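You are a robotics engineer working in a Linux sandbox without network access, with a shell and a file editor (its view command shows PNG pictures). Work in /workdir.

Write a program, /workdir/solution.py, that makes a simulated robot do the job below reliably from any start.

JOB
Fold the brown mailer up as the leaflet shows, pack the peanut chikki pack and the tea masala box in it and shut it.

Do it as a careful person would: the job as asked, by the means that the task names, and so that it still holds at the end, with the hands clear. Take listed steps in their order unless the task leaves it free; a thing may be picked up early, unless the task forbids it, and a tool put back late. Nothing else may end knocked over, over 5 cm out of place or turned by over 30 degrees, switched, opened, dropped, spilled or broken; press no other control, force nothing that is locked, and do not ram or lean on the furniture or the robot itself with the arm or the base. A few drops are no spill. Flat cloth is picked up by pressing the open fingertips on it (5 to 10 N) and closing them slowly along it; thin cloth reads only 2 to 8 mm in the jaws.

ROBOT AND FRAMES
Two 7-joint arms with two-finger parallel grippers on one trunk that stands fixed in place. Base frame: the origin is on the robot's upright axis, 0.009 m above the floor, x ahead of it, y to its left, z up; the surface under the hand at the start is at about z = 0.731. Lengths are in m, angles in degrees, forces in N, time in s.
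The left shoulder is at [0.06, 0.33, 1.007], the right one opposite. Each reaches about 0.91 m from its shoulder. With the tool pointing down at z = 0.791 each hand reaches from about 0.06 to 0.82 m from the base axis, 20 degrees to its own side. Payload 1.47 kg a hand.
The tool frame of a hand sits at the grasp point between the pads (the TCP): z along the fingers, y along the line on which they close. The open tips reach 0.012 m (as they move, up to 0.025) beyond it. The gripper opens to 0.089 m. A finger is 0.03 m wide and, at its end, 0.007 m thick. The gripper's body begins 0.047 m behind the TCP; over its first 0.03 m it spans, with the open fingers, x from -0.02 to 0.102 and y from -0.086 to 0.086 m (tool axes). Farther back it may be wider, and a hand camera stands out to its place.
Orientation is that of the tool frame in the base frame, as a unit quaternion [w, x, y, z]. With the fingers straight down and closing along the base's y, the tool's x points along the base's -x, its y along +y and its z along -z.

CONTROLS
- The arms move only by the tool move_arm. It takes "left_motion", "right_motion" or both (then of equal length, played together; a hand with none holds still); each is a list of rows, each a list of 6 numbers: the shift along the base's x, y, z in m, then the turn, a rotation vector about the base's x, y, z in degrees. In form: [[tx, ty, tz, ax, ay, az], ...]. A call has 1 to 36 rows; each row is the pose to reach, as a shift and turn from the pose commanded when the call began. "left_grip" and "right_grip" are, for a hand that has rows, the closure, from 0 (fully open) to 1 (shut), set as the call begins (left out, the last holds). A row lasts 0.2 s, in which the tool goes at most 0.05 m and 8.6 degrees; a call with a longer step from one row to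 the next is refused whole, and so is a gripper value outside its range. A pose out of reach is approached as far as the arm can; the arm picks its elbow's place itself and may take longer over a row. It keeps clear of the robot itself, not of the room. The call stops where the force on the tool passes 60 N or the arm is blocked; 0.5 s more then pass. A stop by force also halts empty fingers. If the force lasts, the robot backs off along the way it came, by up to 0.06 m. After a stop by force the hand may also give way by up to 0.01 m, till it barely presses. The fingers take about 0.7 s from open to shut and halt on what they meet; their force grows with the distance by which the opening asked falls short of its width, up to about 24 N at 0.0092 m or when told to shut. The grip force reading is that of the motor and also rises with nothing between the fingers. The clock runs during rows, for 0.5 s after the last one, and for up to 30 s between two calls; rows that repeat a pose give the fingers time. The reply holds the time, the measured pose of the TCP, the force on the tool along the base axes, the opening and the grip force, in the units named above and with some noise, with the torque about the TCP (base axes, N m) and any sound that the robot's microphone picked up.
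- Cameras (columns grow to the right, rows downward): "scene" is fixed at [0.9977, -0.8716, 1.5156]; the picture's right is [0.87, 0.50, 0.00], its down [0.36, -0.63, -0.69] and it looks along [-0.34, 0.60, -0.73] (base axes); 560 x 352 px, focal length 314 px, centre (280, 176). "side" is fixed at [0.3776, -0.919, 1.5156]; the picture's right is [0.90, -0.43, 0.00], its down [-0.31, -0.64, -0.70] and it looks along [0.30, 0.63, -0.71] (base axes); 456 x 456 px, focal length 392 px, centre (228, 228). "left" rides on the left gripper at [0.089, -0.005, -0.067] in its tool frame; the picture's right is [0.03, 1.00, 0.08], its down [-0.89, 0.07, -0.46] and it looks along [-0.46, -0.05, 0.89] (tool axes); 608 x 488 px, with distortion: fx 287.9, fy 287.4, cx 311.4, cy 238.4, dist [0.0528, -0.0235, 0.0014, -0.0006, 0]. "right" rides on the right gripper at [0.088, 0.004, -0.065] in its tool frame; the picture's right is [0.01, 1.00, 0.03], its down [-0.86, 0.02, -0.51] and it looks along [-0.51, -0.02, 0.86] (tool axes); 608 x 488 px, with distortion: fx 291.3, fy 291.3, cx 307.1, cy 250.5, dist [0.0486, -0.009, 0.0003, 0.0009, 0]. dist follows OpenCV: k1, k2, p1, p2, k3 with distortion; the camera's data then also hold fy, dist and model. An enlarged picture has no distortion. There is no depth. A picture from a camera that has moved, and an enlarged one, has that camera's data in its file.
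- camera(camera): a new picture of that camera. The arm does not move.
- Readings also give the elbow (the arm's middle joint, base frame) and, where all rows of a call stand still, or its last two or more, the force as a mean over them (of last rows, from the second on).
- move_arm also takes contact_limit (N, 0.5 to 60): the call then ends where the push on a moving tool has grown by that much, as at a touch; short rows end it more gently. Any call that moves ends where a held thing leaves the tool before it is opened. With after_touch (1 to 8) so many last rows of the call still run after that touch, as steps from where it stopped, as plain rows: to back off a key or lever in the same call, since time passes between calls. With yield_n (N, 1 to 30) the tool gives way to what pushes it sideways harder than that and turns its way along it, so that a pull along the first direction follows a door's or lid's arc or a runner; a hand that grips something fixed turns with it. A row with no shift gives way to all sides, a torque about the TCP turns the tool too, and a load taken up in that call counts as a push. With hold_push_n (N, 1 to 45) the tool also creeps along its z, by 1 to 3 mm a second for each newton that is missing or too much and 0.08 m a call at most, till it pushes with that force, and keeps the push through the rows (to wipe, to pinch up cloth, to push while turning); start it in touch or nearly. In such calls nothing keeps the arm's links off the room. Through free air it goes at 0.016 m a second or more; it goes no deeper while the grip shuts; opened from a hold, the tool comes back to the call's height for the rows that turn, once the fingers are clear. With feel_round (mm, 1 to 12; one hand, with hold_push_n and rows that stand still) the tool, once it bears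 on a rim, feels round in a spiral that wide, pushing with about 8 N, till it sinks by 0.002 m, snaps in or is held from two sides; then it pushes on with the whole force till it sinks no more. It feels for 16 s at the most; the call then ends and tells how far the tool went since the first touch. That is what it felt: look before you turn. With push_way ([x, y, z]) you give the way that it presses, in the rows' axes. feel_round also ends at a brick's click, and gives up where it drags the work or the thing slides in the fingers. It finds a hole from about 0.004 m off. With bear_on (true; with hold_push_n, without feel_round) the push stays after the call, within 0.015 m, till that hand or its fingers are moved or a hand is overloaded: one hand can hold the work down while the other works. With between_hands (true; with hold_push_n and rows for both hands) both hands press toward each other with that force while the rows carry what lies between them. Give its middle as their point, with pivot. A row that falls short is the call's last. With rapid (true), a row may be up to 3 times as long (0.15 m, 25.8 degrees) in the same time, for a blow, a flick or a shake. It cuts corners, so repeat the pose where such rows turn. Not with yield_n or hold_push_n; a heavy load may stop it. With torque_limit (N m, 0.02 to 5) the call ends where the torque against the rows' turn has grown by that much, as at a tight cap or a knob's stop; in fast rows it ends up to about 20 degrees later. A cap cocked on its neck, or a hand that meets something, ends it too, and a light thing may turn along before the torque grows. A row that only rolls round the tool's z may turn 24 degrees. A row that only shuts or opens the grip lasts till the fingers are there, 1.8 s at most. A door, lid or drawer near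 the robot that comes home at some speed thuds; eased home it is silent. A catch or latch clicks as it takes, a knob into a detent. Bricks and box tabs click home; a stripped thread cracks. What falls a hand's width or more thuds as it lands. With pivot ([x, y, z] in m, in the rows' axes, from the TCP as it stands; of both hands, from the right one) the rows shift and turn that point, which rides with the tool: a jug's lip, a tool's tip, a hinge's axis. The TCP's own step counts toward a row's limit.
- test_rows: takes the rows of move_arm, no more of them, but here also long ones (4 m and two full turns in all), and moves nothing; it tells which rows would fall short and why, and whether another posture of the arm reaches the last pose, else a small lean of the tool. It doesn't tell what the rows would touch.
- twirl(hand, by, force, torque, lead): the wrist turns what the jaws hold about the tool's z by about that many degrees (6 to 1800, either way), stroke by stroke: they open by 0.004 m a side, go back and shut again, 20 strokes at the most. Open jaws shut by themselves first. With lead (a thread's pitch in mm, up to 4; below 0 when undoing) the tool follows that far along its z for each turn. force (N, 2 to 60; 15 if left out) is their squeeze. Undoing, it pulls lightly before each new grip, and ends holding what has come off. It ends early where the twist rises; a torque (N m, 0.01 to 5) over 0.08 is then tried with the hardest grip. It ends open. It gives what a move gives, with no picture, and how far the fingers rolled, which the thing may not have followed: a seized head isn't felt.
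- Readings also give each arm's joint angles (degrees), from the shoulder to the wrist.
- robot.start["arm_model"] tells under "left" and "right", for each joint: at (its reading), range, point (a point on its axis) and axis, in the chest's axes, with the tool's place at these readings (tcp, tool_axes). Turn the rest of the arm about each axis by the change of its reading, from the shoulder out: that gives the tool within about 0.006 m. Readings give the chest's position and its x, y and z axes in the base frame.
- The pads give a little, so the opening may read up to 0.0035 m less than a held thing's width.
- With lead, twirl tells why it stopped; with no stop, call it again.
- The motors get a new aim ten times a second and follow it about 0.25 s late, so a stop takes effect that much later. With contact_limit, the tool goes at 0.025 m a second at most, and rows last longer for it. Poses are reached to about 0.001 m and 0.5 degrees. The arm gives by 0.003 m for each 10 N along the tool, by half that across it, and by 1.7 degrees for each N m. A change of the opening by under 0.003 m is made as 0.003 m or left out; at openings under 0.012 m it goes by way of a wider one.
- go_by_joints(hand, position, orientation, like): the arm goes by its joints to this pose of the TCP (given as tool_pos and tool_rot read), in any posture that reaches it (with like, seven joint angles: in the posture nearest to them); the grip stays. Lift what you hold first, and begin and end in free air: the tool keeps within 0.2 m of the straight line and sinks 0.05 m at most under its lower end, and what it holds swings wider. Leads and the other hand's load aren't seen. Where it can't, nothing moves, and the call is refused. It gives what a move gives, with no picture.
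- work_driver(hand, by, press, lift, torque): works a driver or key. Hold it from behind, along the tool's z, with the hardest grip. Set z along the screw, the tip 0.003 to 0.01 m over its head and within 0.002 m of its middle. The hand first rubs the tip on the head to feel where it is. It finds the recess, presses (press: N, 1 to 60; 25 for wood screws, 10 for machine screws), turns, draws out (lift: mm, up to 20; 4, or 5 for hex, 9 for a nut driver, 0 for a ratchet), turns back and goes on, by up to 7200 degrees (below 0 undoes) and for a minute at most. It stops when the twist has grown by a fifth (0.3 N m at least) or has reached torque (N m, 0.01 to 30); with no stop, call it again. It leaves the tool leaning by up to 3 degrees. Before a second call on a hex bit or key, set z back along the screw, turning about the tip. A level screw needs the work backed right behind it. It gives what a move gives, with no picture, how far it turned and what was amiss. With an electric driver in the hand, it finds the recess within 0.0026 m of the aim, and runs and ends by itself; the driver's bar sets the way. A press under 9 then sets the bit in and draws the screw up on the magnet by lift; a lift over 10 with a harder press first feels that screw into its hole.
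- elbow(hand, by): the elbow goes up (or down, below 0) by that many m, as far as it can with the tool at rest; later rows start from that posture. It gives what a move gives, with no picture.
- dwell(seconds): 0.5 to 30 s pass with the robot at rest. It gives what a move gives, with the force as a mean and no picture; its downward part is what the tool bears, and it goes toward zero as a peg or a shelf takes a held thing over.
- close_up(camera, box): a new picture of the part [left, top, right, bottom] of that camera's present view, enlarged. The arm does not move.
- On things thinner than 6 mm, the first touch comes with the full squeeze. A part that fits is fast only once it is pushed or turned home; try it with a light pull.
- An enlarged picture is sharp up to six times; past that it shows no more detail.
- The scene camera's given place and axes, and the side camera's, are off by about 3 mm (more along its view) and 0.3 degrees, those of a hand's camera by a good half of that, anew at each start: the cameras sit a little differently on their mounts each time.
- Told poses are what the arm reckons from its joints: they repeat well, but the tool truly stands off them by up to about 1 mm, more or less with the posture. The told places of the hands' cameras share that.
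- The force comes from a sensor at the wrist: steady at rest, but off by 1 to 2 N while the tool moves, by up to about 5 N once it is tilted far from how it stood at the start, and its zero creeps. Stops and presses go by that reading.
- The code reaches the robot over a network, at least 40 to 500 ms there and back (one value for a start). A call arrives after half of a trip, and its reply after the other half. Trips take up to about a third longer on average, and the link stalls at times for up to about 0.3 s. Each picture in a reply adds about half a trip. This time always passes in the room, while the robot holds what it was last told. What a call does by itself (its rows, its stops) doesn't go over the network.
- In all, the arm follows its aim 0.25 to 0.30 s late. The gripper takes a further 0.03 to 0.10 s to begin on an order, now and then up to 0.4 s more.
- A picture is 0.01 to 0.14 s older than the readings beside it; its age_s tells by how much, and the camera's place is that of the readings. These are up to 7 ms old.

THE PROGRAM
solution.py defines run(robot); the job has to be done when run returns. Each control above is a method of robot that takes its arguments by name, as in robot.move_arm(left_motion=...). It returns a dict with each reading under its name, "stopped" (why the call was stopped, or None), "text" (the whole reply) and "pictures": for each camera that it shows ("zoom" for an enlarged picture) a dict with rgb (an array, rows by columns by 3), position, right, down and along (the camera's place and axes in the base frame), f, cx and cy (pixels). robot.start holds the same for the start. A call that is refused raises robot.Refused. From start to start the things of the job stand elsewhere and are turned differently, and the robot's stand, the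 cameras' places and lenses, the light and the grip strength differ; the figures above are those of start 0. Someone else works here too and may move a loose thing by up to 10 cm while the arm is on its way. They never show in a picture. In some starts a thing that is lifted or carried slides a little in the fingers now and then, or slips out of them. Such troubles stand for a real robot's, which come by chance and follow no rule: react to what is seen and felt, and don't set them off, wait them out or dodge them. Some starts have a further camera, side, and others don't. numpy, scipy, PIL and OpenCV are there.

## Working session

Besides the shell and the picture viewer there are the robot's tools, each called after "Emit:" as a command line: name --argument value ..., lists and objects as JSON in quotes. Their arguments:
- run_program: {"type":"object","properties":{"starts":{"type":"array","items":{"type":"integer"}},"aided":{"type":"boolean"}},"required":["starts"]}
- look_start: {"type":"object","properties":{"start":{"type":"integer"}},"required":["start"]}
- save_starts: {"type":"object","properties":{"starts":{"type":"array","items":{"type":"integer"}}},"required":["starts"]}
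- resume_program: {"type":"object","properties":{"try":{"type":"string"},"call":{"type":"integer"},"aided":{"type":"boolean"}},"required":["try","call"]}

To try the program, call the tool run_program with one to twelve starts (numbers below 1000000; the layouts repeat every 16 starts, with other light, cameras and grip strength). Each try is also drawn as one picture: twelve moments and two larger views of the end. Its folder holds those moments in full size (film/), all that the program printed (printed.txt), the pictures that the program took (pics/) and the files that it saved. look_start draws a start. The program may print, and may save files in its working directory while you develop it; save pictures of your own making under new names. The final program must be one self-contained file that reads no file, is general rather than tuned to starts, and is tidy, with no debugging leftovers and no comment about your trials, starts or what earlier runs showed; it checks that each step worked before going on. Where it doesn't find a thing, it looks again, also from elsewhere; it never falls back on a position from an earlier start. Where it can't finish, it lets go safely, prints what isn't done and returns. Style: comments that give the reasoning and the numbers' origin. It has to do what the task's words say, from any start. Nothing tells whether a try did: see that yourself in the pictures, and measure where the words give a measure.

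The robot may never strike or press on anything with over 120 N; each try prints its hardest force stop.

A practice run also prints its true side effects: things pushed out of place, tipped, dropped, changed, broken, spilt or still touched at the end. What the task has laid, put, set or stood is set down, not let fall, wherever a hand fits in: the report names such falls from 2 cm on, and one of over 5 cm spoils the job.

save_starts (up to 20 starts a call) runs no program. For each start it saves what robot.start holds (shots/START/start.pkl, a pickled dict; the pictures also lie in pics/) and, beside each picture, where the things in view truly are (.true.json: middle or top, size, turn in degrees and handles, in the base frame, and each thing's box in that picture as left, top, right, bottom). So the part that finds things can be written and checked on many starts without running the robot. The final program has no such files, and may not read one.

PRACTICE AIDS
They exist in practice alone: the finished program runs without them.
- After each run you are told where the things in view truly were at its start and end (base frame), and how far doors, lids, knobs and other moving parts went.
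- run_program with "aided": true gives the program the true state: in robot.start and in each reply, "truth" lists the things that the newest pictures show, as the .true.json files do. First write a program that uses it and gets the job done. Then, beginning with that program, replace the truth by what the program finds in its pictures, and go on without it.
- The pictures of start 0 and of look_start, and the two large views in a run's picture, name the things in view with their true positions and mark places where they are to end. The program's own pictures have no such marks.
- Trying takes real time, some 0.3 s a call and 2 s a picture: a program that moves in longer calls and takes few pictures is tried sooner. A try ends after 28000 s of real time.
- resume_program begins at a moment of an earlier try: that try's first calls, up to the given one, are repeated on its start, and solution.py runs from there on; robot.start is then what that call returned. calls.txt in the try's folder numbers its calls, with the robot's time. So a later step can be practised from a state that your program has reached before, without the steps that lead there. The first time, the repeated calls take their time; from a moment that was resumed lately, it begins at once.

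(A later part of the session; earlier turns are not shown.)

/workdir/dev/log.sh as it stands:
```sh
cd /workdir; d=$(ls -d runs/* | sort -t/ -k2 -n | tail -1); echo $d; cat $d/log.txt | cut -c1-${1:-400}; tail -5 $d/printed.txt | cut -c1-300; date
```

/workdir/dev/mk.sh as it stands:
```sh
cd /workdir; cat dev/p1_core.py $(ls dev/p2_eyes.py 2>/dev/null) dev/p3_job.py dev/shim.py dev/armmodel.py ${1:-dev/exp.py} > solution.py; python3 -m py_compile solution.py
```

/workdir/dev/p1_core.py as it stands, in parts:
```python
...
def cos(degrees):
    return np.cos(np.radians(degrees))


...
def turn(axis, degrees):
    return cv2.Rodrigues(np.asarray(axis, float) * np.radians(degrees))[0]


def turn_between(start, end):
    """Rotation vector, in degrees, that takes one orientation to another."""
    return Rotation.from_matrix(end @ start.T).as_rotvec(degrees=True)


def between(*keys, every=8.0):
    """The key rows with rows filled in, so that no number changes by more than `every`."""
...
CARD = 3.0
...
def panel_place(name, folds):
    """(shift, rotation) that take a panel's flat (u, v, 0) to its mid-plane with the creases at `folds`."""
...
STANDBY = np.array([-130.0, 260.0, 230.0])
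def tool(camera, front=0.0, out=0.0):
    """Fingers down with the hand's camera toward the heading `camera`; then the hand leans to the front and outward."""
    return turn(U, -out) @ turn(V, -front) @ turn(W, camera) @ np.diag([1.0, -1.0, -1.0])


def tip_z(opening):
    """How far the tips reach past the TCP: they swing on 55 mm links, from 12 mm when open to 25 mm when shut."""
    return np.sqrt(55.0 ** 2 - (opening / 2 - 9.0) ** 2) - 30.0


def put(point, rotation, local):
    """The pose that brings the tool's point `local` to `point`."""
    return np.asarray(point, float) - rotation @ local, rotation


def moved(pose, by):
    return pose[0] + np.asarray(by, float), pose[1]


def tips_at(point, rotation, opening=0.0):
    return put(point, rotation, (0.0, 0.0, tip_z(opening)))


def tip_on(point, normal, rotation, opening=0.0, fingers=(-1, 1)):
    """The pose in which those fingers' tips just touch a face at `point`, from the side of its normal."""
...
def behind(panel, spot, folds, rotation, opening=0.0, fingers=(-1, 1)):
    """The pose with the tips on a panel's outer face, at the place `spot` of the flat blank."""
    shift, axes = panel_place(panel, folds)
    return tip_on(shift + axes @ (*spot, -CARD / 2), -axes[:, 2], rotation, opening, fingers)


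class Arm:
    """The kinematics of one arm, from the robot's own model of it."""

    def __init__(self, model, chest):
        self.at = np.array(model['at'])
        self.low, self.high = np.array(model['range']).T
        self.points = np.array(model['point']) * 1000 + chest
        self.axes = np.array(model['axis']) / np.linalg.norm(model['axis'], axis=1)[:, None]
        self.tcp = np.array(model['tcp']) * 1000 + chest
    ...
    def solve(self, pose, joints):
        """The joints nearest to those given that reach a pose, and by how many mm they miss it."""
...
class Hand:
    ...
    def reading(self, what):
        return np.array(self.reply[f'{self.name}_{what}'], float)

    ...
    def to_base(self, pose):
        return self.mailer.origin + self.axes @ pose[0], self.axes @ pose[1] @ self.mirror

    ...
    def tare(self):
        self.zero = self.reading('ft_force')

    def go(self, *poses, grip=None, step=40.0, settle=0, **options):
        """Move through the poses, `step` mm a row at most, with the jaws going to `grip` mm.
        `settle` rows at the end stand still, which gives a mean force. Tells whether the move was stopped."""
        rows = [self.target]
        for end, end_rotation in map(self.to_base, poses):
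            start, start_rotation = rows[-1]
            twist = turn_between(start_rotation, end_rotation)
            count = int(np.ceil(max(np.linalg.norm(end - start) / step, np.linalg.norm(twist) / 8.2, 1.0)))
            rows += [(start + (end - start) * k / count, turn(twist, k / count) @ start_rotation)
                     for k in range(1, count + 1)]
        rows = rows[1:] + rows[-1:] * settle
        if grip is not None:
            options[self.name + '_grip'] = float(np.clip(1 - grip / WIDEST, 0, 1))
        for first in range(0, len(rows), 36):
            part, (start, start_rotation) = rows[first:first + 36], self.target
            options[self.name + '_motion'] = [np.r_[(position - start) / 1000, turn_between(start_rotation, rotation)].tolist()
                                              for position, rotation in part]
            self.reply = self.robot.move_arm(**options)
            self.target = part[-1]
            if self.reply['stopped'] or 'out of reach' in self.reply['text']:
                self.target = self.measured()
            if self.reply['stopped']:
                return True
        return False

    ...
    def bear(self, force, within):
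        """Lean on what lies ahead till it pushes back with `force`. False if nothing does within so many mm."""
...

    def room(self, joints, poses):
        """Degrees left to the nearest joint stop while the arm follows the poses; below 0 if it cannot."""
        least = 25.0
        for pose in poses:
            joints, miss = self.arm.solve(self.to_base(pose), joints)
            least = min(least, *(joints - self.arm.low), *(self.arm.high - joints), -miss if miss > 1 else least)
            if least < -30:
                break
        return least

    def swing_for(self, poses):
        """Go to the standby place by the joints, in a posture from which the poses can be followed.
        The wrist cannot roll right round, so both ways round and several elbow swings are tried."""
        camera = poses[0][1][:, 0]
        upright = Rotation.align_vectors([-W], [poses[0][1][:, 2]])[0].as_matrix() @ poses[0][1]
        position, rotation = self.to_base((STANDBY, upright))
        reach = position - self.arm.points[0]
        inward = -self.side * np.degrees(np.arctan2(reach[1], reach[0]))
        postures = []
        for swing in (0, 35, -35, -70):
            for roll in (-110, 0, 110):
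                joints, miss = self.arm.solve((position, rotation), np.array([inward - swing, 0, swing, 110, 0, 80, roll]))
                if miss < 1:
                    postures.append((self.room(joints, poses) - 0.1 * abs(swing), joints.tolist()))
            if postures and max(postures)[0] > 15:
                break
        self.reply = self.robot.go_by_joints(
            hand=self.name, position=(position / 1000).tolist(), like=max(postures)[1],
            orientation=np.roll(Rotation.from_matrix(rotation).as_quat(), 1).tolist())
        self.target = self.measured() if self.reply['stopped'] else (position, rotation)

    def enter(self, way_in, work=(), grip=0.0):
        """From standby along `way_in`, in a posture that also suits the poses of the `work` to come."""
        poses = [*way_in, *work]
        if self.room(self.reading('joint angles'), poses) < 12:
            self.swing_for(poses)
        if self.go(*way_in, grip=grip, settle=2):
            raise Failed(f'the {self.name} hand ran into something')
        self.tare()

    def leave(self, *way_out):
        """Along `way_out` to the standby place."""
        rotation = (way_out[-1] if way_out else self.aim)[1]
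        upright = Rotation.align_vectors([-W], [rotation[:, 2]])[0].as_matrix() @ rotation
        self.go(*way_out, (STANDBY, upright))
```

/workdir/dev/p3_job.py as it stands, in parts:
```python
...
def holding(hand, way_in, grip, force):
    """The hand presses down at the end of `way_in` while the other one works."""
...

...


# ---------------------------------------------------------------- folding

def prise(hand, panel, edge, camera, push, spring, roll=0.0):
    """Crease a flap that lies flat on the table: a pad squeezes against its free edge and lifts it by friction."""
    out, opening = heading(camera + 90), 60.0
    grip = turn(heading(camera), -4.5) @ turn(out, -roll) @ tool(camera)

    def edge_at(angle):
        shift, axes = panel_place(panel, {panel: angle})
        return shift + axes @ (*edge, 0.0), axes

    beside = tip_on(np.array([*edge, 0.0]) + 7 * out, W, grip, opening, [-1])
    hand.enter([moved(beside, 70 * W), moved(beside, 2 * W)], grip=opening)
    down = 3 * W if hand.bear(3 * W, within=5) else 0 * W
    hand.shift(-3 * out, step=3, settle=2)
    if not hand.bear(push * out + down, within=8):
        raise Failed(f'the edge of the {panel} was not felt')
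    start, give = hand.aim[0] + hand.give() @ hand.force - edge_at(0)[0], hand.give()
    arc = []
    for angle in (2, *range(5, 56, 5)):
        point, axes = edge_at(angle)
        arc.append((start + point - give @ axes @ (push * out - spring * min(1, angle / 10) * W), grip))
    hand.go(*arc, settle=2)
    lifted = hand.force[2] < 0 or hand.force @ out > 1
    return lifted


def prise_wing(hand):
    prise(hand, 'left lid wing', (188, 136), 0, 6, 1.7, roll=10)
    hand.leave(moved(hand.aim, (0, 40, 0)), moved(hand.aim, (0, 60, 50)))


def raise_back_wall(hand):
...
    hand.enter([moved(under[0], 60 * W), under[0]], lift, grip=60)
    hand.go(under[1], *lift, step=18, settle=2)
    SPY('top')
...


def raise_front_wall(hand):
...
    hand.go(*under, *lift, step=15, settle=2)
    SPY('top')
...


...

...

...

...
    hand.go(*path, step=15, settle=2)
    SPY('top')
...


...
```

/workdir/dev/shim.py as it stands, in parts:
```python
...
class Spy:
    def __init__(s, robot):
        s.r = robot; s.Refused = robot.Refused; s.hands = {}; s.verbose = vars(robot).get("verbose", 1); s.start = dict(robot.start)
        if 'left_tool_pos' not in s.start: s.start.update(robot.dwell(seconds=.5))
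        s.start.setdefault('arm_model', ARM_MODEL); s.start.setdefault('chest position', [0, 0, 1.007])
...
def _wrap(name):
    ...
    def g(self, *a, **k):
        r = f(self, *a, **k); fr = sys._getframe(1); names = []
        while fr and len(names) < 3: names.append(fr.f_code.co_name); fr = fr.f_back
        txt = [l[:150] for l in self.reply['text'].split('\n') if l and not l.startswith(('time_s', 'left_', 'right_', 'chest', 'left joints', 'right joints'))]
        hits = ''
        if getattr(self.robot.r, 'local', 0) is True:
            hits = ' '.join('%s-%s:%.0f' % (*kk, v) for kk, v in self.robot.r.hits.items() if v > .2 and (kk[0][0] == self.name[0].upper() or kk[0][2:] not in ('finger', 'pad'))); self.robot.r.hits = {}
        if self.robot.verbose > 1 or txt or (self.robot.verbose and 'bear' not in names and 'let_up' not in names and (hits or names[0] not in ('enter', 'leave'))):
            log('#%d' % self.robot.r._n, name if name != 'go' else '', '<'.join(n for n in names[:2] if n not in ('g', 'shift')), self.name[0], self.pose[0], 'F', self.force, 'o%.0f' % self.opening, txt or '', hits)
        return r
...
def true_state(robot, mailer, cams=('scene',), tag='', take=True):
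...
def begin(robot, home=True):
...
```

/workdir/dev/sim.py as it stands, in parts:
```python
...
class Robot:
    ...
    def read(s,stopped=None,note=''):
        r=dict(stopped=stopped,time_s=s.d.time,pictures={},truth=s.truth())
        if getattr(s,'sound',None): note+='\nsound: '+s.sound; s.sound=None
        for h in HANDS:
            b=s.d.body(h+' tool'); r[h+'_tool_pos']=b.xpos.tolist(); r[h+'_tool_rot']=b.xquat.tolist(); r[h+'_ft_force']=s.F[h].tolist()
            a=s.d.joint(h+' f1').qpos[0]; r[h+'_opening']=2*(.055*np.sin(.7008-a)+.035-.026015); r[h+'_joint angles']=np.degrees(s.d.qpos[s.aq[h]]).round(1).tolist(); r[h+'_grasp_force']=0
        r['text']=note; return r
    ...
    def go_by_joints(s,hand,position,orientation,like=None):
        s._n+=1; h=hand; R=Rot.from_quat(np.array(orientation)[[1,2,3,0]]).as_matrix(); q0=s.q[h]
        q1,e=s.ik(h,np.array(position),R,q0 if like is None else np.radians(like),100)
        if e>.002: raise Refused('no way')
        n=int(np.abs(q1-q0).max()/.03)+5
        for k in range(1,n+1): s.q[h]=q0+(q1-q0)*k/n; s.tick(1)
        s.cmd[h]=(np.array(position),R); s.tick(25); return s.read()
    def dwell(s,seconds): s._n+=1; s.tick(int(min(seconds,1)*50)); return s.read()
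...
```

Emit:
run_program --starts '[2]' --aided true

```text
start 2: the program crashed; ended at 3 s after 2 calls; force stops 0; side effects: none; picture: runs/013_start2/film.png
truly, at the start (base frame, m): brown mailer middle [0.557, 0.119, 0.751], turned -94.0 degrees; peanut chikki pack middle [0.634, -0.141, 0.759], turned -95.0 degrees; brown mailer inside top [0.561, 0.119, 0.753], turned -94.0 degrees; tea masala box middle [0.699, 0.386, 0.76], turned -72.0 degrees; brown mailer right front ear middle [0.464, 0.012, 0.751], turned to -0.0 degrees (shut 90.0, open 0.0); brown mailer right inner wall middle [0.542, -0.074, 0.751], turned to 0.0 degrees (shut 90.0, open 0.0); brown mailer right wall top middle [0.545, -0.04, 0.751], turned to 0.0 degrees (shut 90.0, open 0.0); brown mailer right outer wall middle [0.547, -0.005, 0.751], turned to -0.0 degrees (shut 90.0, open 0.0); brown mailer front wall middle [0.472, 0.126, 0.751], turned to -0.0 degrees (shut 90.0, open 0.0); brown mailer right back ear middle [0.632, 0.0, 0.751], turned to 0.0 degrees (shut 90.0, open 0.0); brown mailer left front ear middle [0.481, 0.239, 0.751], turned to -0.0 degrees (shut 90.0, open 0.0); brown mailer left inner wall middle [0.571, 0.313, 0.751], turned to 0.0 degrees (shut 90.0, open 0.0); brown mailer left wall top middle [0.568, 0.279, 0.751], turned to 0.0 degrees (shut 90.0, open 0.0); brown mailer left outer wall middle [0.566, 0.244, 0.751], turned to -0.0 degrees (shut 90.0, open 0.0); brown mailer back wall middle [0.642, 0.113, 0.751], turned to -0.0 degrees (shut 90.0, open 0.0); brown mailer right lid wing middle [0.718, 0.002, 0.751], turned to 0.0 degrees (shut 90.0, open 0.0)
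truly, at the end (base frame, m): brown mailer middle [0.557, 0.119, 0.751], turned -94.0 degrees; peanut chikki pack middle [0.634, -0.141, 0.759], turned -95.0 degrees; brown mailer inside top [0.561, 0.119, 0.753], turned -94.0 degrees; tea masala box middle [0.699, 0.386, 0.76], turned -72.0 degrees; brown mailer left inner wall middle [0.571, 0.313, 0.751], turned to 0.0 degrees (shut 90.0, open 0.0); brown mailer left front ear middle [0.481, 0.239, 0.751], turned to -0.0 degrees (shut 90.0, open 0.0); brown mailer left wall top middle [0.568, 0.279, 0.751], turned to 0.0 degrees (shut 90.0, open 0.0); brown mailer left outer wall middle [0.566, 0.244, 0.751], turned to -0.0 degrees (shut 90.0, open 0.0); brown mailer right front ear middle [0.464, 0.012, 0.751], turned to -0.0 degrees (shut 90.0, open 0.0); brown mailer right inner wall middle [0.542, -0.074, 0.751], turned to 0.0 degrees (shut 90.0, open 0.0); brown mailer right wall top middle [0.545, -0.04, 0.751], turned to 0.0 degrees (shut 90.0, open 0.0); brown mailer right outer wall middle [0.547, -0.005, 0.751], turned to -0.0 degrees (shut 90.0, open 0.0); brown mailer front wall middle [0.472, 0.126, 0.751], turned to -0.0 degrees (shut 90.0, open 0.0); brown mailer right back ear middle [0.632, 0.0, 0.751], turned to 0.0 degrees (shut 90.0, open 0.0); brown mailer left back ear middle [0.649, 0.226, 0.751], turned to 0.0 degrees (shut 90.0, open 0.0); brown mailer back wall middle [0.642, 0.113, 0.751], turned to -0.0 degrees (shut 90.0, open 0.0)
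truly, parts that move: brown mailer right front ear turns from 90 (shut) to 0 (open) degrees: -0 at the start, -0 to -0 on the way, -0 at the end; brown mailer right inner wall turns from 90 (shut) to 0 (open) degrees: 0 at the start, 0 to 0 on the way, 0 at the end; brown mailer right wall top turns from 90 (shut) to 0 (open) degrees: 0 at the start, 0 to 0 on the way, 0 at the end; brown mailer right outer wall turns from 90 (shut) to 0 (open) degrees: -0 at the start, -0 to -0 on the way, -0 at the end; brown mailer front wall turns from 90 (shut) to 0 (open) degrees: -0 at the start, -0 to -0 on the way, -0 at the end; brown mailer right back ear turns from 90 (shut) to 0 (open) degrees: 0 at the start, 0 to 0 on the way, 0 at the end; brown mailer left front ear turns from 90 (shut) to 0 (open) degrees: -0 at the start, -0 to -0 on the way, -0 at the end; brown mailer left inner wall turns from 90 (shut) to 0 (open) degrees: 0 at the start, 0 to 0 on the way, 0 at the end
Traceback (most recent call last):
  File "solution.py", line 484, in run
    robot, mailer, near, far = begin(robot); T = lambda t: true_state(robot, mailer, tag=t)
                               ~~~~~^^^^^^^
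  File "solution.py", line 479, in begin
    for h in sorted((L, R), key=lambda h: -h.side * h.to_base((STANDBY, np.eye(3)))[0][1]): h.swing_for([(STANDBY, tool(90))])
                                                                                            ~~~~~~~~~~~^^^^^^^^^^^^^^^^^^^^^^^
  File "solution.py", line 451, in g
    if self.robot.verbose > 1 or txt or (self.robot.verbose and 'bear' not in names and 'let_up' not in names and (hits or names[0] not in ('enter', 'leave'))):
       ^^^^^^^^^^^^^^^^^^^^^^
TypeError: '>' not supported between instances of 'function' and 'int'
```

```bash
cd /workdir && sh dev/log.sh 200
```

```text
runs/013_start2
  TRUTH  #2  | [556.6 119.1 749.5] -4.3
                                                                                            ~~~~~~~~~~~^^^^^^^^^^^^^^^^^^^^^^^
  File "solution.py", line 451, in g
    if self.robot.verbose > 1 or txt or (self.robot.verbose and 'bear' not in names and 'let_up' not in names and (hits or names[0] not in ('enter', 'leave'))):
       ^^^^^^^^^^^^^^^^^^^^^^
TypeError: '>' not supported between instances of 'function' and 'int'
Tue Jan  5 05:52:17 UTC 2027
```

```bash
cd /workdir
python3 - <<'E'
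s=open('dev/shim.py').read()
s=s.replace('s.verbose = getattr(robot, "verbose", 1);','s.verbose = vars(robot).get("verbose", 1);')
open('dev/shim.py','w').write(s)
s=open('dev/p3_job.py').read()
i=s.index("def holding_floor"); j=s.index("# ---------------------------------------------------------------- folding")
s=s[:i]+'''def holding_at(hand, u, v, grip):
    return holding(hand, [tip_on(np.array([u, v, w]), W, grip) for w in (100, 6)], 0, 30)


'''+s[j:]
i=s.index("def raise_back_wall")
s=s[:i]+'''def raise_back_wall(hand):
    under = [tip_on(np.array([172, v, 2.0]), W, tool(0, 10, 52), 60, [-1]) for v in (145, 104)]
    lift = [behind('left lid wing', (172, 105), {'back wall': wall, 'lid': 5, 'left lid wing': 38},
                   turn(V, -pitch) @ tool(0, 10, 52), 60, [-1]) for wall, pitch in between((2, 0), (130, 70))]
    hand.enter([moved(under[0], 60 * W), under[0]], lift, grip=60)
    hand.go(under[1], *lift, step=18, settle=2)
    SPY('top')
    hand.leave(*lift[:4:-1], moved(lift[5], (0, 75, 0)), moved(lift[5], (-60, 130, 60)))


def raise_front_wall(hand):
    prise(hand, 'front wall', (-117, 55), 90, 10, 2.9)
    SPY('prised')
    under = [tip_on(np.array([u, 55, w]), W, tool(90, front), 60, [-1]) for u, w, front in ((-128, 40, 8), (-122, 2, 25), (-106, 2, 25))]
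    lift = [behind('front wall', (-104, 55), {'front wall': wall}, tool(90, front), 60, [-1])
            for wall, front in between((22, 30), (38, 35), (133, 35))]
    hand.go(*under, *lift, step=15, settle=2)
    SPY('top')
    hand.leave(*lift[:3:-1], moved(lift[4], (-30, 0, 20)), moved(lift[4], (-40, 0, 80)))


def fold_back_ear(hand):
    wall = hand.mailer.folds['back wall']

    def grip(round_, lean):
        return turn(V, 90 - wall) @ turn(W, round_) @ tool(0, out=lean)

    def hooked(ear, v):
        shift, axes = panel_place('left back ear', {'back wall': wall, 'left back ear': ear})
        return put(shift + axes @ (88, v, 0), grip(52, 55), (-15.5, 0, tip_z(0) - 20))

    path = [hooked(ear, v) for ear, v in between((-10, 155), (-10, 139), (45, 137))]
    path += [behind('left back ear', (79, v), {'back wall': wall, 'left back ear': ear}, grip(round_, lean))
             for ear, v, round_, lean in between((55, 122, 52, 52), (95, 120, 60, 40), (180, 127, 80, 45))]
    hand.enter([moved(path[0], (-40, 50, 70)), path[0]], path)
    hand.go(*path, step=15, settle=2)
    SPY('top')
    hand.leave(*path[:-13:-1], moved(path[-12], (0, 25, 0)), moved(path[-12], (-30, 60, 70)))


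def fold_front_ear(hand):
    wall = hand.mailer.folds['front wall']
    path = [behind('left front ear', (-79, 126), {'front wall': wall, 'left front ear': ear}, tool(0, 90 - wall + front, 22))
            for ear, front in between((-20, 3), (90, 0), (180, -10))]
    hand.enter([moved(path[0], (-40, 20, 70)), path[0]], path)
    hand.go(*path, step=15, settle=2)
    SPY('top')
    hand.leave(*path[:-13:-1], moved(path[-12], (0, 25, 0)), moved(path[-12], (-20, 40, 70)))


def holding_ears(hand):
    folds = hand.mailer.folds

    def on_ears(part):
        points = []
        for wall, u in (('front', -103), ('back', 103)):
            angle = folds[wall + ' wall'] + part * (91 - folds[wall + ' wall'])
            shift, axes = panel_place(f'left {wall} ear', {wall + ' wall': angle, f'left {wall} ear': folds[f'{hand.name} {wall} ear']})
            points.append(shift + axes @ (u, 133, 0))
        span = points[1] - points[0]
        opening = np.linalg.norm(span) - 9
        return tips_at(np.mean(points, axis=0), tool(90, np.degrees(np.arctan2(span[2], span[0]))), opening), opening
    pose, opening = on_ears(0)
    hand.enter([moved(pose, (-30, 30, 50)), moved(pose, 6 * W)], grip=opening)
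    for part in np.linspace(0, 1, 6):
        pose, opening = on_ears(part)
        hand.go(moved(pose, -2 * W), grip=opening, step=3, settle=2)
    return hand.bear(20 * W, within=8)


def side_wall_pose(outer, fold, along, front, out, opening, finger):
    folds = {'left outer wall': outer, 'left wall top': fold / 2, 'left inner wall': fold / 2}
    return behind('left inner wall', (0, 163.3 + along), folds, tool(0, front, out), opening, [finger])


def raise_side_wall(hand):
    prise(hand, 'left wall top', (0, 223.5), 0, 6, 1.7)
    SPY('prised')
    under = [tip_on(np.array([0, v, w]), W, tool(0, front, out), 60, [-1])
             for v, w, front, out in ((235, 40, 5, 8), (229, 2, 15, 25), (212, 2, 15, 25))]
    lift = [side_wall_pose(*key, 60, -1) for key in between((5, 25, 46, 20, 30), (25, 32, 40, 30, 45), (90, 35, 40, 30, 45), (90, 100, 40, 30, 35))]
    hand.go(*under, *lift, step=18, settle=2)
    SPY('top')
    back = [side_wall_pose(*key, 60, -1) for key in between((90, 100, 40, 30, 35), (30, 35, 40, 30, 45))]
    hand.go(*back, moved(back[-1], (0, 70, 30)))


def lock_side_wall(hand):
    push = [side_wall_pose(*key, 50, 1) for key in between((20, 30, 36, 30, 50), (85, 85, 36, 30, 47))]
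    hand.go(*push, grip=50, settle=2)
    SPY('over')
    for fold in (100, 115, 130, 145, 160, 170, 180):
        folds = {'left outer wall': 90, 'left wall top': max(fold / 2, min(90, fold - 40)), 'left inner wall': min(fold / 2, max(fold - 90, 40))}
        shift, axes = panel_place('left inner wall', folds)
        inner = shift + axes @ (0, 163.3 + 36, -CARD / 2)
        out = (180 - fold) / 2
        opening = (94.5 - inner[1]) / cos(out)
        hand.go(put(inner, tool(0, 30 - 10 * (fold - 100) / 80, out), (0, opening / 2, tip_z(opening))), grip=opening, step=3, settle=2)
        SPY('roll %d' % fold)
'''
open('dev/p3_job.py','w').write(s)
E
cat > dev/exp.py <<'E'
def run(robot):
    robot, mailer, near, far = begin(robot); T = lambda t: true_state(robot, mailer, tag=t)
    with holding_at(far, 145, 55, tool(0, 30, 10)): prise_wing(near); T('wing')
    with holding_at(far, -42, 55, tool(90, 40, 10)): raise_back_wall(near); T('back raised')
    with holding_at(far, 18, 55, tool(90, 0, 12)):
        raise_front_wall(near); T('front raised')
        fold_back_ear(near); T('back ear')
        fold_front_ear(near); T('front ear')
    with holding_at(near, 0, 50, tool(90, 0, 12)):
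        fold_back_ear(far); T('back ear')
        fold_front_ear(far); T('front ear')
    holding_ears(far); T('held')
    raise_side_wall(near); T('side')
    lock_side_wall(near)
E
sh dev/mk.sh; python3 dev/loc.py 2 since=17
```

```text
  TRUTH  #1  | [557. 119. 750.] -4.0
  TRUTH wing #16 llw=26 | [557.1 119.  750. ] -4.0
#20  enter<holding r [-57.6  58.2  30.2] F [0. 0. 0.] o0 ['right hand out of reach row 4 by 17 q [ 85.  13. -43. 129. -40.  18. 175.]']
#27  raise_back_wall<run l [-64.9 105.4  96.7] F [0.3 1.1 1.9] o60  L.pad-llw:4
  TRUTH top #28 bw=121 llw=44 l=6 | [549.2 123.1 750. ] 0.6
#29  leave<raise_back_wall l [-129.9  260.   230. ] F [0. 0. 0.] o60  L.pad-llw:4
  TRUTH back raised #30 bw=58 llw=26 | [555.4 119.2 750. ] -3.3
#32  leave<holding r [-129.9  259.9  230. ] F [0. 0. 0.] o-0  R.finger-base:3
#43  prise l [-91.8  55.2  23. ] F [-1.9  0.   3.2] o61  L.finger-table:3
#48  prise<raise_front_wall l [-57.8  58.2  73. ] F [-6.5  1.3  3.6] o61  L.pad-fw:9 L.finger-table:4 L.finger-fw:7
  TRUTH prised #49 bw=58 fw=52 llw=26 | [559.  119.2 750. ] -5.4
#50  raise_front_wall<run l [-7.3 53.9 77.5] F [-2.  -0.7  3.5] o60 ['left hand out of reach row 11 by 8 q [ -71.   74.   91.  151. -118.   71.  175.]'] L.finger-fw:17 L.pad-fw:4 L.finger-table:38
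  TRUTH top #51 bw=58 fw=125 llw=26 | [559.  119.2 750. ] -5.4
#52  leave<raise_front_wall l [-129.1  261.1  228. ] F [0. 0. 0.] o60  L.finger-fw:4 L.pad-fw:2
  TRUTH front raised #53 bw=58 fw=65 llw=26 | [559.5 119.3 750. ] -5.7
#55  enter<fold_back_ear l [ 88.7 169.8  26.5] F [-3.9  1.   6.7] o-0  L.finger-table:15
#56  fold_back_ear<run l [55.7 56.5 50.8] F [ 3.3 -0.3 -5.8] o-0  L.finger-table:19 L.finger-lbe:6 L.knuckle-llw:1
  TRUTH top #57 bw=40 fw=65 lbe=165 llw=26 | [559.4 119.2 750. ] -5.8
#58  leave<fold_back_ear l [-129.9  260.   230. ] F [ 3.9 -1.  -6.7] o-0  L.finger-lbe:2 L.pad-lbe:1
  TRUTH back ear #59 bw=49 fw=65 lbe=86 llw=26 | [559.4 119.2 750. ] -5.8
#61  fold_front_ear<run l [-55.1  64.   53.7] F [0.8 1.7 1. ] o0  L.finger-lfe:4 L.pad-lfe:3
  TRUTH top #62 bw=49 fw=51 lbe=86 lfe=166 llw=26 | [559.4 119.2 750. ] -5.8
#63  leave<fold_front_ear l [-129.9  260.   230. ] F [0. 0. 0.] o-0  L.pad-lfe:2 L.finger-lfe:2
  TRUTH front ear #64 bw=49 fw=61 lbe=86 lfe=87 llw=26 | [559.4 119.3 750. ] -5.8
#72  enter<fold_back_ear r [ 92.5 170.3  27.3] F [-7.6  6.  16.1] o0  R.finger-table:36
#73  fold_back_ear<run r [62.9 56.1 50. ] F [  7.3  -5.6 -15. ] o-0  R.finger-table:32 R.finger-rbe:3
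  TRUTH top #74 bw=37 fw=61 lbe=86 lfe=87 llw=26 rbe=168 | [559.1 119.2 750. ] -5.7
#75  leave<fold_back_ear r [-129.9  259.9  230. ] F [  7.6  -6.  -16.1] o-0  R.finger-rbe:2 R.pad-rbe:1
  TRUTH back ear #76 bw=47 fw=61 lbe=86 lfe=87 llw=26 rbe=88 | [559.2 119.2 750. ] -5.7
#79  fold_front_ear<run r [-57.9  63.8  53.3] F [1.  1.8 0.8] o0  R.finger-rfe:5 R.pad-rfe:2
  TRUTH top #80 bw=47 fw=48 lbe=86 lfe=87 llw=26 rbe=88 rfe=167 | [559.4 119.2 750. ] -5.6
#81  leave<fold_front_ear r [-130.  260.  230.] F [0. 0. 0.] o-0  R.pad-rfe:2 R.finger-rfe:2
  TRUTH front ear #82 bw=47 fw=60 lbe=86 lfe=87 llw=26 rbe=88 rfe=88 | [559.4 119.2 750. ] -5.6
#87  holding_ears<run r [ 7.7 91.1 78.8] F [-0.1 -0.   2.7] o88  R.finger-rbe:3
#88  holding_ears<run r [ 6.5 91.3 84.1] F [1.1 0.  3.5] o71  R.finger-rbe:8 R.finger-rfe:4
#89  holding_ears<run r [ 4.8 91.2 85.9] F [1.4 0.  3.9] o55  R.finger-rfe:4 R.finger-rbe:5
#90  holding_ears<run r [ 1.7 90.7 84.3] F [-0.6 -0.   3.9] o39  R.finger-rfe:2 R.finger-rbe:4
#91  holding_ears<run r [-0.1 90.2 81.8] F [-1.8 -0.   5.3] o24  R.finger-rbe:7
#92  holding_ears<run r [-0.  91.6 72.6] F [0. 0. 0.] o11  R.finger-rbe:4 R.finger-rfe:0
  TRUTH held #94 bw=47 fw=60 lbe=86 lfe=87 llw=26 rbe=88 rfe=88 | [556.2 120.3 750. ] -5.4
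#99  prise l [ -1.1 197.1  23. ] F [0.1 1.5 2.5] o60  L.finger-table:5
t 202.42000000023842Traceback (most recent call last):
  File "/workdir/solution.py", line 458, in raise_side_wall
    prise(hand, 'left wall top', (0, 223.5), 0, 6, 1.7)
    ~~~~~^^^^^^^^^^^^^^^^^^^^^^^^^^^^^^^^^^^^^^^^^^^^^^
  File "/workdir/solution.py", line 366, in prise
    raise Failed(f'the edge of the {panel} was not felt')
solution.Failed: the edge of the left wall top was not felt
```

```bash
cd /workdir && python3 - <<'E'
s=open('dev/p1_core.py').read()
i=s.index("        rows = [self.target]\n"); j=s.index("        if grip is not None:")
s=s[:i]+'''        rows = in_rows([self.target, *map(self.to_base, poses)], step)
        rows += rows[-1:] * settle
'''+s[j:]
s=s.replace('''class Arm:''','''def upright(rotation):
    """The orientation without its lean."""
    return Rotation.align_vectors([-W], [rotation[:, 2]])[0].as_matrix() @ rotation


def in_rows(poses, step):
    """The way from the first pose through the others, cut into rows that the robot takes (8.6 degrees at most)."""
    rows = []
    for (start, start_rotation), (end, end_rotation) in zip(poses, poses[1:]):
        twist = turn_between(start_rotation, end_rotation)
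        count = int(np.ceil(max(np.linalg.norm(end - start) / step, np.linalg.norm(twist) / 8.2, 1.0)))
        rows += [(start + (end - start) * k / count, turn(twist, k / count) @ start_rotation) for k in range(1, count + 1)]
    return rows


class Arm:''')
i=s.index("        camera = poses[0][1][:, 0]"); j=s.index("        reach = position")
s=s[:i]+'''        standby = STANDBY, upright(poses[0][1])
        position, rotation = self.to_base(standby)
        poses = in_rows([standby, *poses], 50)
'''+s[j:]
s=s.replace('''        poses = [*way_in, *work]
        if self.room(self.reading('joint angles'), poses) < 12:
            self.swing_for(poses)
''','''        self.swing_for([*way_in, *work])
''')
i=s.index("        rotation = (way_out[-1]")
s=s[:i]+"        self.go(*way_out, (STANDBY, upright((way_out[-1] if way_out else self.aim)[1])))\n"
s=s.replace("for swing in (0, 35, -35, -70):","for swing in (0, 35, -35, 70, -70):")
open('dev/p1_core.py','w').write(s)
s=open('dev/p3_job.py').read()
s=s.replace("between((22, 30), (38, 35), (133, 35))","between((22, 27), (38, 30), (133, 22))")
open('dev/p3_job.py','w').write(s)
E
cat > dev/exp2.py <<'E'
def run(robot):
    robot, mailer, near, far = begin(robot); T = lambda t: true_state(robot, mailer, tag=t)
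    with holding_at(far, 145, 55, tool(0, 30, 10)): prise_wing(near); T('wing')
    with holding_at(far, -38, 45, tool(90, 35, 10)): raise_back_wall(near); T('back raised')
    with holding_at(far, 18, 55, tool(90, 0, 12)):
        raise_front_wall(near); T('front raised')
        P = lambda a: behind('front wall', (-104, 55), {'front wall': a}, tool(90, 28), 60, [-1])
        arc = lambda a, b: [P(x[0]) for x in between([a], [b])]
        near.enter([moved(P(40), (-30, 0, 70)), P(40)], arc(40, 130), grip=60)
        for a, b in ((40, 75), (75, 90), (90, 105), (105, 120), (120, 131)): near.go(*arc(a, b), settle=3); SPY()
        near.go(*arc(131, 40), settle=2); SPY('2nd')
        near.go(*arc(40, 131)); robot.dwell(seconds=25); near.go(*arc(131, 40), settle=2); SPY('dwell')
        near.shift((0, 0, 75)); near.shift((20, 0, 0)); near.go(tip_on(np.array([-55, 55, 30]), W, tool(90), 60, [1]), settle=2); near.tare()
        for u, w in ((-82, 30), (-100, 24)):
            near.go(tip_on(np.array([u, 55, w]), W, tool(90), 60, [1]), step=8, settle=3); SPY('pushed back')
        near.go(tip_on(np.array([-60, 55, 30]), W, tool(90), 60, [1]), settle=3); SPY('rest')
        for a in (90, 110, 131):
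            near.go(*arc(35, a), settle=2); near.go(*arc(a, 35)); SPY('after %d' % a)
        near.leave(moved(P(35), (-30, 0, 80)))
E
sh dev/mk.sh dev/exp2.py; python3 dev/loc.py 2 since=17 q=1
```

```text
  TRUTH  #1  | [557. 119. 750.] -4.0
  TRUTH wing #18 llw=26 | [557.1 119.  750. ] -4.0
  TRUTH top #31 bw=124 llw=49 l=3 | [555.6 119.1 750. ] -3.6
  TRUTH back raised #33 bw=60 llw=26 | [556.  118.8 750. ] -3.8
t 91.97999999996703Traceback (most recent call last):
  File "/workdir/solution.py", line 398, in raise_front_wall
    prise(hand, 'front wall', (-117, 55), 90, 10, 2.9)
    ~~~~~^^^^^^^^^^^^^^^^^^^^^^^^^^^^^^^^^^^^^^^^^^^^^
  File "/workdir/solution.py", line 371, in prise
    raise Failed(f'the edge of the {panel} was not felt')
solution.Failed: the edge of the front wall was not felt
```

```bash
cd /workdir && python3 dev/loc.py 2 since=40 v=2 2>&1 | head -34
```

```text
Traceback (most recent call last):
  File "/workdir/solution.py", line 398, in raise_front_wall
    prise(hand, 'front wall', (-117, 55), 90, 10, 2.9)
    ~~~~~^^^^^^^^^^^^^^^^^^^^^^^^^^^^^^^^^^^^^^^^^^^^^
  File "/workdir/solution.py", line 371, in prise
    raise Failed(f'the edge of the {panel} was not felt')
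solution.Failed: the edge of the front wall was not felt
  TRUTH  #1  | [557. 119. 750.] -4.0
  TRUTH wing #18 llw=26 | [557.1 119.  750. ] -4.0
  TRUTH top #31 bw=124 llw=49 l=3 | [555.6 119.1 750. ] -3.6
  TRUTH back raised #33 bw=60 llw=26 | [556.  118.8 750. ] -3.8
#40  bear r [16.9 60.8 28.9] F [-0.1  0.   2.9] o-0  R.finger-base:3
#41  bear r [16.4 61.  28.9] F [-1.6  1.  28.3] o-1  R.finger-base:28
#42 swing_for enter<prise l [-130.  260.  230.] F [0. 0. 0.] o60
#43  enter<prise l [-92.7  55.   25.6] F [0. 0. 0.] o60
#44  bear l [-93.5  55.2  24. ] F [0. 0. 0.] o60
#45  bear l [-93.7  55.3  23.2] F [ 0.2 -0.   1.4] o60  L.finger-table:1
#46  bear l [-93.7  55.3  23.2] F [ 0.2 -0.   2.7] o60  L.finger-table:2
#47  prise l [-91.9  55.3  23. ] F [-2.1  0.   3.5] o61  L.finger-table:3
#48  bear l [-88.7  55.4  23.1] F [-2.7 -0.1  0. ] o60  L.finger-table:3 L.pad-fw:2
#49  bear l [-87.5  55.8  22.7] F [-6.   0.5  0.1] o61  L.pad-fw:6 L.finger-table:1
#50  bear l [-86.6  56.2  22.5] F [-7.5  0.6  2.5] o61  L.pad-fw:7 L.finger-table:4
#51  bear l [-85.6  56.8  22.5] F [-7.6  1.   2.1] o61  L.finger-table:4 L.pad-fw:8
#52  bear l [-84.6  57.4  22.5] F [-7.7  1.   2.1] o61  L.finger-table:5 L.pad-fw:9
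#53  bear l [-83.6  57.9  22.5] F [-7.8  1.   2.1] o61  L.finger-table:3 L.pad-fw:8
t 91.97999999996703
```

```bash
cd /workdir && python3 - <<'E'
s=open('dev/p3_job.py').read()
s=s.replace("for w in (100, 6)], 0, 30)","for w in (100, 6)], 0, 38)")
i=s.index("def raise_front_wall"); j=s.index("def fold_back_ear")
s=s[:i]+s[i:j].replace("55","32").replace("tool(90, front), 60, [-1])\n            for wall, front in between((22, 27), (38, 30), (133, 22))","tool(90, front, out), 60, [-1])\n            for wall, front, out in between((22, 27, 0), (45, 30, 15), (133, 22, 15))")+s[j:]
open('dev/p3_job.py','w').write(s)
s=open('dev/exp2.py').read()
s=s.replace("holding_at(far, 18, 55, tool(90, 0, 12))","holding_at(far, 18, 35, tool(90, 0, 20))")
i=s.index("        P = ")
s=s[:i]+s[i:].replace("(-104, 55)","(-104, 50)")
open('dev/exp2.py','w').write(s)
E
sed -i 's/holding_at(far, 18, 55, tool(90, 0, 12))/holding_at(far, 18, 35, tool(90, 0, 20))/; s/holding_at(far, -42, 55, tool(90, 40, 10))/holding_at(far, -38, 45, tool(90, 35, 10))/' dev/exp.py
sh dev/mk.sh dev/exp2.py; python3 dev/loc.py 2 since=17 q=1 2>&1 | tail -22
```

```text
#73  run<<module> l [-76.4  50.   63.4] F [0. 0. 0.] o60  L.finger-fw:2 R.knuckle-fw:3
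  TRUTH dwell #74 bw=59 fw=111 llw=26 | [564.2 119.8 750. ] -9.9
#75  run l [-76.4  50.  138.3] F [0. 0. 0.] o60  R.knuckle-fw:3
#76  run l [-56.5  50.  138.4] F [0. 0. 0.] o60  R.knuckle-fw:3
#77  run<<module> l [-88.   55.   50.8] F [0. 0. 0.] o60  R.knuckle-fw:3
#78  run<<module> l [-115.    55.    50.8] F [0. 0. 0.] o60  R.knuckle-fw:3
  TRUTH pushed back #79 bw=59 fw=110 llw=26 | [564.1 119.8 750. ] -9.9
#80  run<<module> l [-133.    55.    44.8] F [0. 0. 0.] o60  R.knuckle-fw:3
  TRUTH pushed back #81 bw=59 fw=110 llw=26 | [564.1 119.8 750. ] -9.9
#82  run<<module> l [-93.   55.   50.8] F [0. 0. 0.] o60  R.knuckle-fw:3
  TRUTH rest #83 bw=59 fw=110 llw=26 | [564.1 119.8 750. ] -9.9
#84  run<<module> l [-38.8  50.   85.4] F [0. 0. 0.] o60  R.knuckle-fw:3 L.finger-fw:4
#85  run<<module> l [-78.8  50.   59.5] F [0. 0. 0.] o60  R.knuckle-fw:4
  TRUTH after 90 #86 bw=59 fw=109 llw=26 | [564.1 119.8 750. ] -10.0
#87  run<<module> l [-20.9  50.   83.6] F [-0.2 -0.1  0.1] o60  R.knuckle-fw:4
#88  run<<module> l [-78.8  50.   59.5] F [0. 0. 0.] o60  R.knuckle-fw:3
  TRUTH after 110 #89 bw=59 fw=109 llw=26 | [564.1 119.8 750. ] -10.0
#90  run<<module> l [-5.  50.  75.6] F [-3.5 -0.1  2.4] o61  R.knuckle-fw:7 L.finger-fw:5
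#91  run<<module> l [-78.8  50.   59.5] F [0. 0. 0.] o60  L.finger-fw:2 R.knuckle-fw:3
  TRUTH after 131 #92 bw=59 fw=110 llw=26 | [564.1 119.9 750. ] -10.0
#93  leave<run l [-130.  260.  230.] F [0. 0. 0.] o60  R.knuckle-fw:3
t 164.38000000005678
```

```bash
cd /workdir && sed -i 's/holding_at(far, 18, 35, tool(90, 0, 20))/holding_at(far, 27, 35, tool(115, 0, 12))/' dev/exp.py dev/exp2.py
sh dev/mk.sh dev/exp2.py; python3 dev/loc.py 2 since=17 q=1 2>&1 | tail -22 | cut -c1-150
```

```text
  TRUTH wing #18 llw=26 | [557.1 119.1 750. ] -4.0
  TRUTH top #31 bw=122 llw=53 l=3 | [556.3 118.3 750. ] -4.2
  TRUTH back raised #33 bw=59 llw=26 | [556.4 118.3 750. ] -4.2
  TRUTH prised #53 bw=59 fw=54 llw=26 | [557.  118.6 750. ] -5.1
#54  raise_front_wall<run l [-3.8 39.  71.8] F [-6.9 -1.6  1.4] o61 ['left hand out of reach row 24 by 211 q [ 61.  54. -72. 113. -90. -59. 175.]'] L.
  TRUTH top #55 bw=59 fw=131 lfe=-3 llw=26 rfe=-3 | [563.3 120.8 750. ] -9.0
#56  leave<raise_front_wall l [-127.1  261.3  230.1] F [0. 0. 0.] o60 ['left hand out of reach row 13 by 13 q [ 38.  12. -34. 143. -77. -19. 175.]'] L
  TRUTH front raised #57 bw=59 fw=67 llw=26 | [564.5 121.2 750. ] -9.8
  TRUTH  #61 bw=59 fw=74 llw=26 | [564.4 121.2 750. ] -9.8
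  TRUTH  #63 bw=59 fw=88 llw=26 | [564.4 121.2 750. ] -9.9
  TRUTH  #65 bw=59 fw=103 llw=26 | [564.4 121.2 750. ] -9.9
  TRUTH  #67 bw=59 fw=118 llw=26 | [564.4 121.1 750. ] -9.9
  TRUTH  #69 bw=59 fw=128 llw=26 | [564.4 121.1 750. ] -9.9
  TRUTH 2nd #71 bw=59 fw=67 llw=26 | [564.4 121.1 750. ] -9.9
  TRUTH dwell #75 bw=59 fw=67 llw=26 | [564.4 121.1 750. ] -9.9
  TRUTH pushed back #80 bw=59 fw=43 llw=26 | [564.4 121.1 750. ] -9.9
  TRUTH pushed back #82 bw=59 fw=25 llw=26 | [563.9 121.1 750. ] -9.6
  TRUTH rest #84 bw=59 fw=48 llw=26 | [563.9 121.1 750. ] -9.6
  TRUTH after 90 #87 bw=59 fw=48 llw=26 | [563.9 121.1 750. ] -9.6
  TRUTH after 110 #90 bw=59 fw=48 llw=26 | [563.9 121.1 750. ] -9.7
  TRUTH after 131 #93 bw=59 fw=48 llw=26 | [564.  121.1 750. ] -9.7
t 165.48000000006203
```

```bash
cd /workdir && python3 - <<'E'
s=open('dev/p1_core.py').read()
i=s.index("    def room("); j=s.index("    def swing_for")
s=s[:i]+'''    def room(self, joints, rows):
        """Degrees left to the nearest joint stop while the arm follows the rows; below 0 if it cannot.
        A joint that has to race (35 degrees a row), as near a straight wrist, counts like a stop."""
        least = 25.0
        for pose in rows:
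            before = joints
            joints, miss = self.arm.solve(self.to_base(pose), before)
            least = min(least, *(joints - self.arm.low), *(self.arm.high - joints), 35 - np.abs(joints - before).max(),
                        -miss if miss > 1 else least)
            if least < -30:
                break
        return least

'''+s[j:]
s=s.replace("        self.reply = self.robot.go_by_joints(","        self.dbg = max(postures)\n        self.reply = self.robot.go_by_joints(")
open('dev/p1_core.py','w').write(s)
s=open('dev/shim.py').read()
s=s.replace("        hits = ''\n","        hits = ''\n        if name == 'swing_for' and self.dbg[0] < 12: txt.append('poor reach %.0f %s' % (self.dbg[0], np.round(self.dbg[1])))\n")
open('dev/shim.py','w').write(s)
s=open('dev/p3_job.py').read()
s=s.replace("def prise(hand, panel, edge, camera, push, spring, roll=0.0):","def prise(hand, panel, edge, camera, push, spring, then=(), roll=0.0):").replace("moved(beside, 2 * W)], grip=opening)","moved(beside, 2 * W)], then, grip=opening)")
s=s.replace("""    prise(hand, 'front wall', (-117, 32), 90, 10, 2.9)
    SPY('prised')
""","").replace("between((22, 27, 0), (45, 30, 15), (133, 22, 15))]\n","""between((22, 25, 0), (60, 15, 12), (133, 6, 15))]
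    prise(hand, 'front wall', (-117, 32), 90, 10, 2.9, under + lift)
    SPY('prised')
""")
s=s.replace("""    prise(hand, 'left wall top', (0, 223.5), 0, 6, 1.7)
    SPY('prised')
""","").replace("""    hand.go(*under, *lift, step=18, settle=2)
    SPY('top')
    back""","""    prise(hand, 'left wall top', (0, 223.5), 0, 6, 1.7, under + lift)
    SPY('prised')
    hand.go(*under, *lift, step=18, settle=2)
    SPY('top')
    back""")
open('dev/p3_job.py','w').write(s)
E
sed -i 's/tool(90, 28), 60/tool(90, 12), 60/' dev/exp2.py
sh dev/mk.sh dev/exp2.py; python3 dev/loc.py 2 since=17 q=1 until=60 2>&1 | tail -22 | cut -c1-170
```

```text
  TRUTH  #1  | [557. 119. 750.] -4.0
  TRUTH wing #18 llw=26 | [557.1 119.1 750. ] -4.0
  TRUTH top #31 bw=122 llw=53 l=3 | [556.3 118.3 750. ] -4.2
  TRUTH back raised #33 bw=59 llw=26 | [556.4 118.3 750. ] -4.2
  TRUTH prised #52 bw=59 fw=54 llw=26 | [556.7 118.6 750. ] -5.0
  TRUTH top #54 bw=59 fw=129 llw=26 | [556.7 118.7 750. ] -5.0
  TRUTH front raised #56 bw=59 fw=66 llw=26 | [556.8 118.7 750. ] -5.0
  TRUTH  #60 bw=59 fw=75 llw=26 | [556.8 118.7 750. ] -5.0
t 110.27999999992439
```

Emit:
run_program --starts '[2]' --aided true

```text
start 2: the program ran to its end; ended at 215 s after 95 calls; force stops 0; side effects: none; picture: runs/014_start2/film.png
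truly, at the start (base frame, m): brown mailer middle [0.557, 0.119, 0.751], turned -94.0 degrees; peanut chikki pack middle [0.634, -0.141, 0.759], turned -95.0 degrees; brown mailer inside top [0.561, 0.119, 0.753], turned -94.0 degrees; tea masala box middle [0.699, 0.386, 0.76], turned -72.0 degrees; brown mailer right front ear middle [0.464, 0.012, 0.751], turned to -0.0 degrees (shut 90.0, open 0.0); brown mailer right inner wall middle [0.542, -0.074, 0.751], turned to 0.0 degrees (shut 90.0, open 0.0); brown mailer right wall top middle [0.545, -0.04, 0.751], turned to 0.0 degrees (shut 90.0, open 0.0); brown mailer right outer wall middle [0.547, -0.005, 0.751], turned to -0.0 degrees (shut 90.0, open 0.0); brown mailer front wall middle [0.472, 0.126, 0.751], turned to -0.0 degrees (shut 90.0, open 0.0); brown mailer right back ear middle [0.632, 0.0, 0.751], turned to 0.0 degrees (shut 90.0, open 0.0); brown mailer left front ear middle [0.481, 0.239, 0.751], turned to -0.0 degrees (shut 90.0, open 0.0); brown mailer left inner wall middle [0.571, 0.313, 0.751], turned to 0.0 degrees (shut 90.0, open 0.0); brown mailer left wall top middle [0.568, 0.279, 0.751], turned to 0.0 degrees (shut 90.0, open 0.0); brown mailer left outer wall middle [0.566, 0.244, 0.751], turned to -0.0 degrees (shut 90.0, open 0.0); brown mailer back wall middle [0.642, 0.113, 0.751], turned to -0.0 degrees (shut 90.0, open 0.0); brown mailer right lid wing middle [0.718, 0.002, 0.751], turned to 0.0 degrees (shut 90.0, open 0.0)
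truly, at the end (base frame, m): brown mailer middle [0.559, 0.119, 0.751], turned -96.0 degrees; peanut chikki pack middle [0.634, -0.141, 0.759], turned -95.0 degrees; brown mailer inside top [0.563, 0.119, 0.753], turned -96.0 degrees; tea masala box middle [0.699, 0.386, 0.76], turned -72.0 degrees; brown mailer left inner wall middle [0.578, 0.312, 0.751], turned to -0.0 degrees (shut 90.0, open 0.0); brown mailer left front ear middle [0.487, 0.241, 0.751], turned to 0.0 degrees (shut 90.0, open 0.0); brown mailer left wall top middle [0.575, 0.278, 0.751], turned to -0.0 degrees (shut 90.0, open 0.0); brown mailer right inner wall middle [0.54, -0.074, 0.752], turned to -0.0 degrees (shut 90.0, open 0.0); brown mailer right front ear middle [0.464, 0.014, 0.751], turned to 0.0 degrees (shut 90.0, open 0.0); brown mailer left outer wall middle [0.571, 0.244, 0.751], turned to 0.0 degrees (shut 90.0, open 0.0); brown mailer right wall top middle [0.543, -0.04, 0.752], turned to -0.0 degrees (shut 90.0, open 0.0); brown mailer right outer wall middle [0.547, -0.005, 0.751], turned to 0.3 degrees (shut 90.0, open 0.0); brown mailer left back ear middle [0.65, 0.225, 0.766], turned to 0.0 degrees (shut 90.0, open 0.0); brown mailer right back ear middle [0.628, -0.002, 0.766], turned to 0.3 degrees (shut 90.0, open 0.0); brown mailer front wall middle [0.474, 0.128, 0.751], turned to -0.0 degrees (shut 90.0, open 0.0); brown mailer left lid wing middle [0.719, 0.206, 0.816], turned to 29.8 degrees (shut 90.0, open 0.0)
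truly, parts that move: brown mailer right front ear turns from 90 (shut) to 0 (open) degrees: -0 at the start, -0 to -0 on the way, 0 at the end; brown mailer right inner wall turns from 90 (shut) to 0 (open) degrees: 0 at the start, 0 to 0 on the way, -0 at the end; brown mailer right wall top turns from 90 (shut) to 0 (open) degrees: 0 at the start, 0 to 0 on the way, -0 at the end; brown mailer right outer wall turns from 90 (shut) to 0 (open) degrees: -0 at the start, -0 to 0.3 on the way, 0.3 at the end; brown mailer front wall turns from 90 (shut) to 0 (open) degrees: -0 at the start, -0 to 1.2 on the way, -0 at the end; brown mailer right back ear turns from 90 (shut) to 0 (open) degrees: 0 at the start, 0 to 0.3 on the way, 0.3 at the end; brown mailer left front ear turns from 90 (shut) to 0 (open) degrees: -0 at the start, -0 to -0 on the way, 0 at the end; brown mailer left inner wall turns from 90 (shut) to 0 (open) degrees: 0 at the start, 0 to 0 on the way, -0 at the end
```

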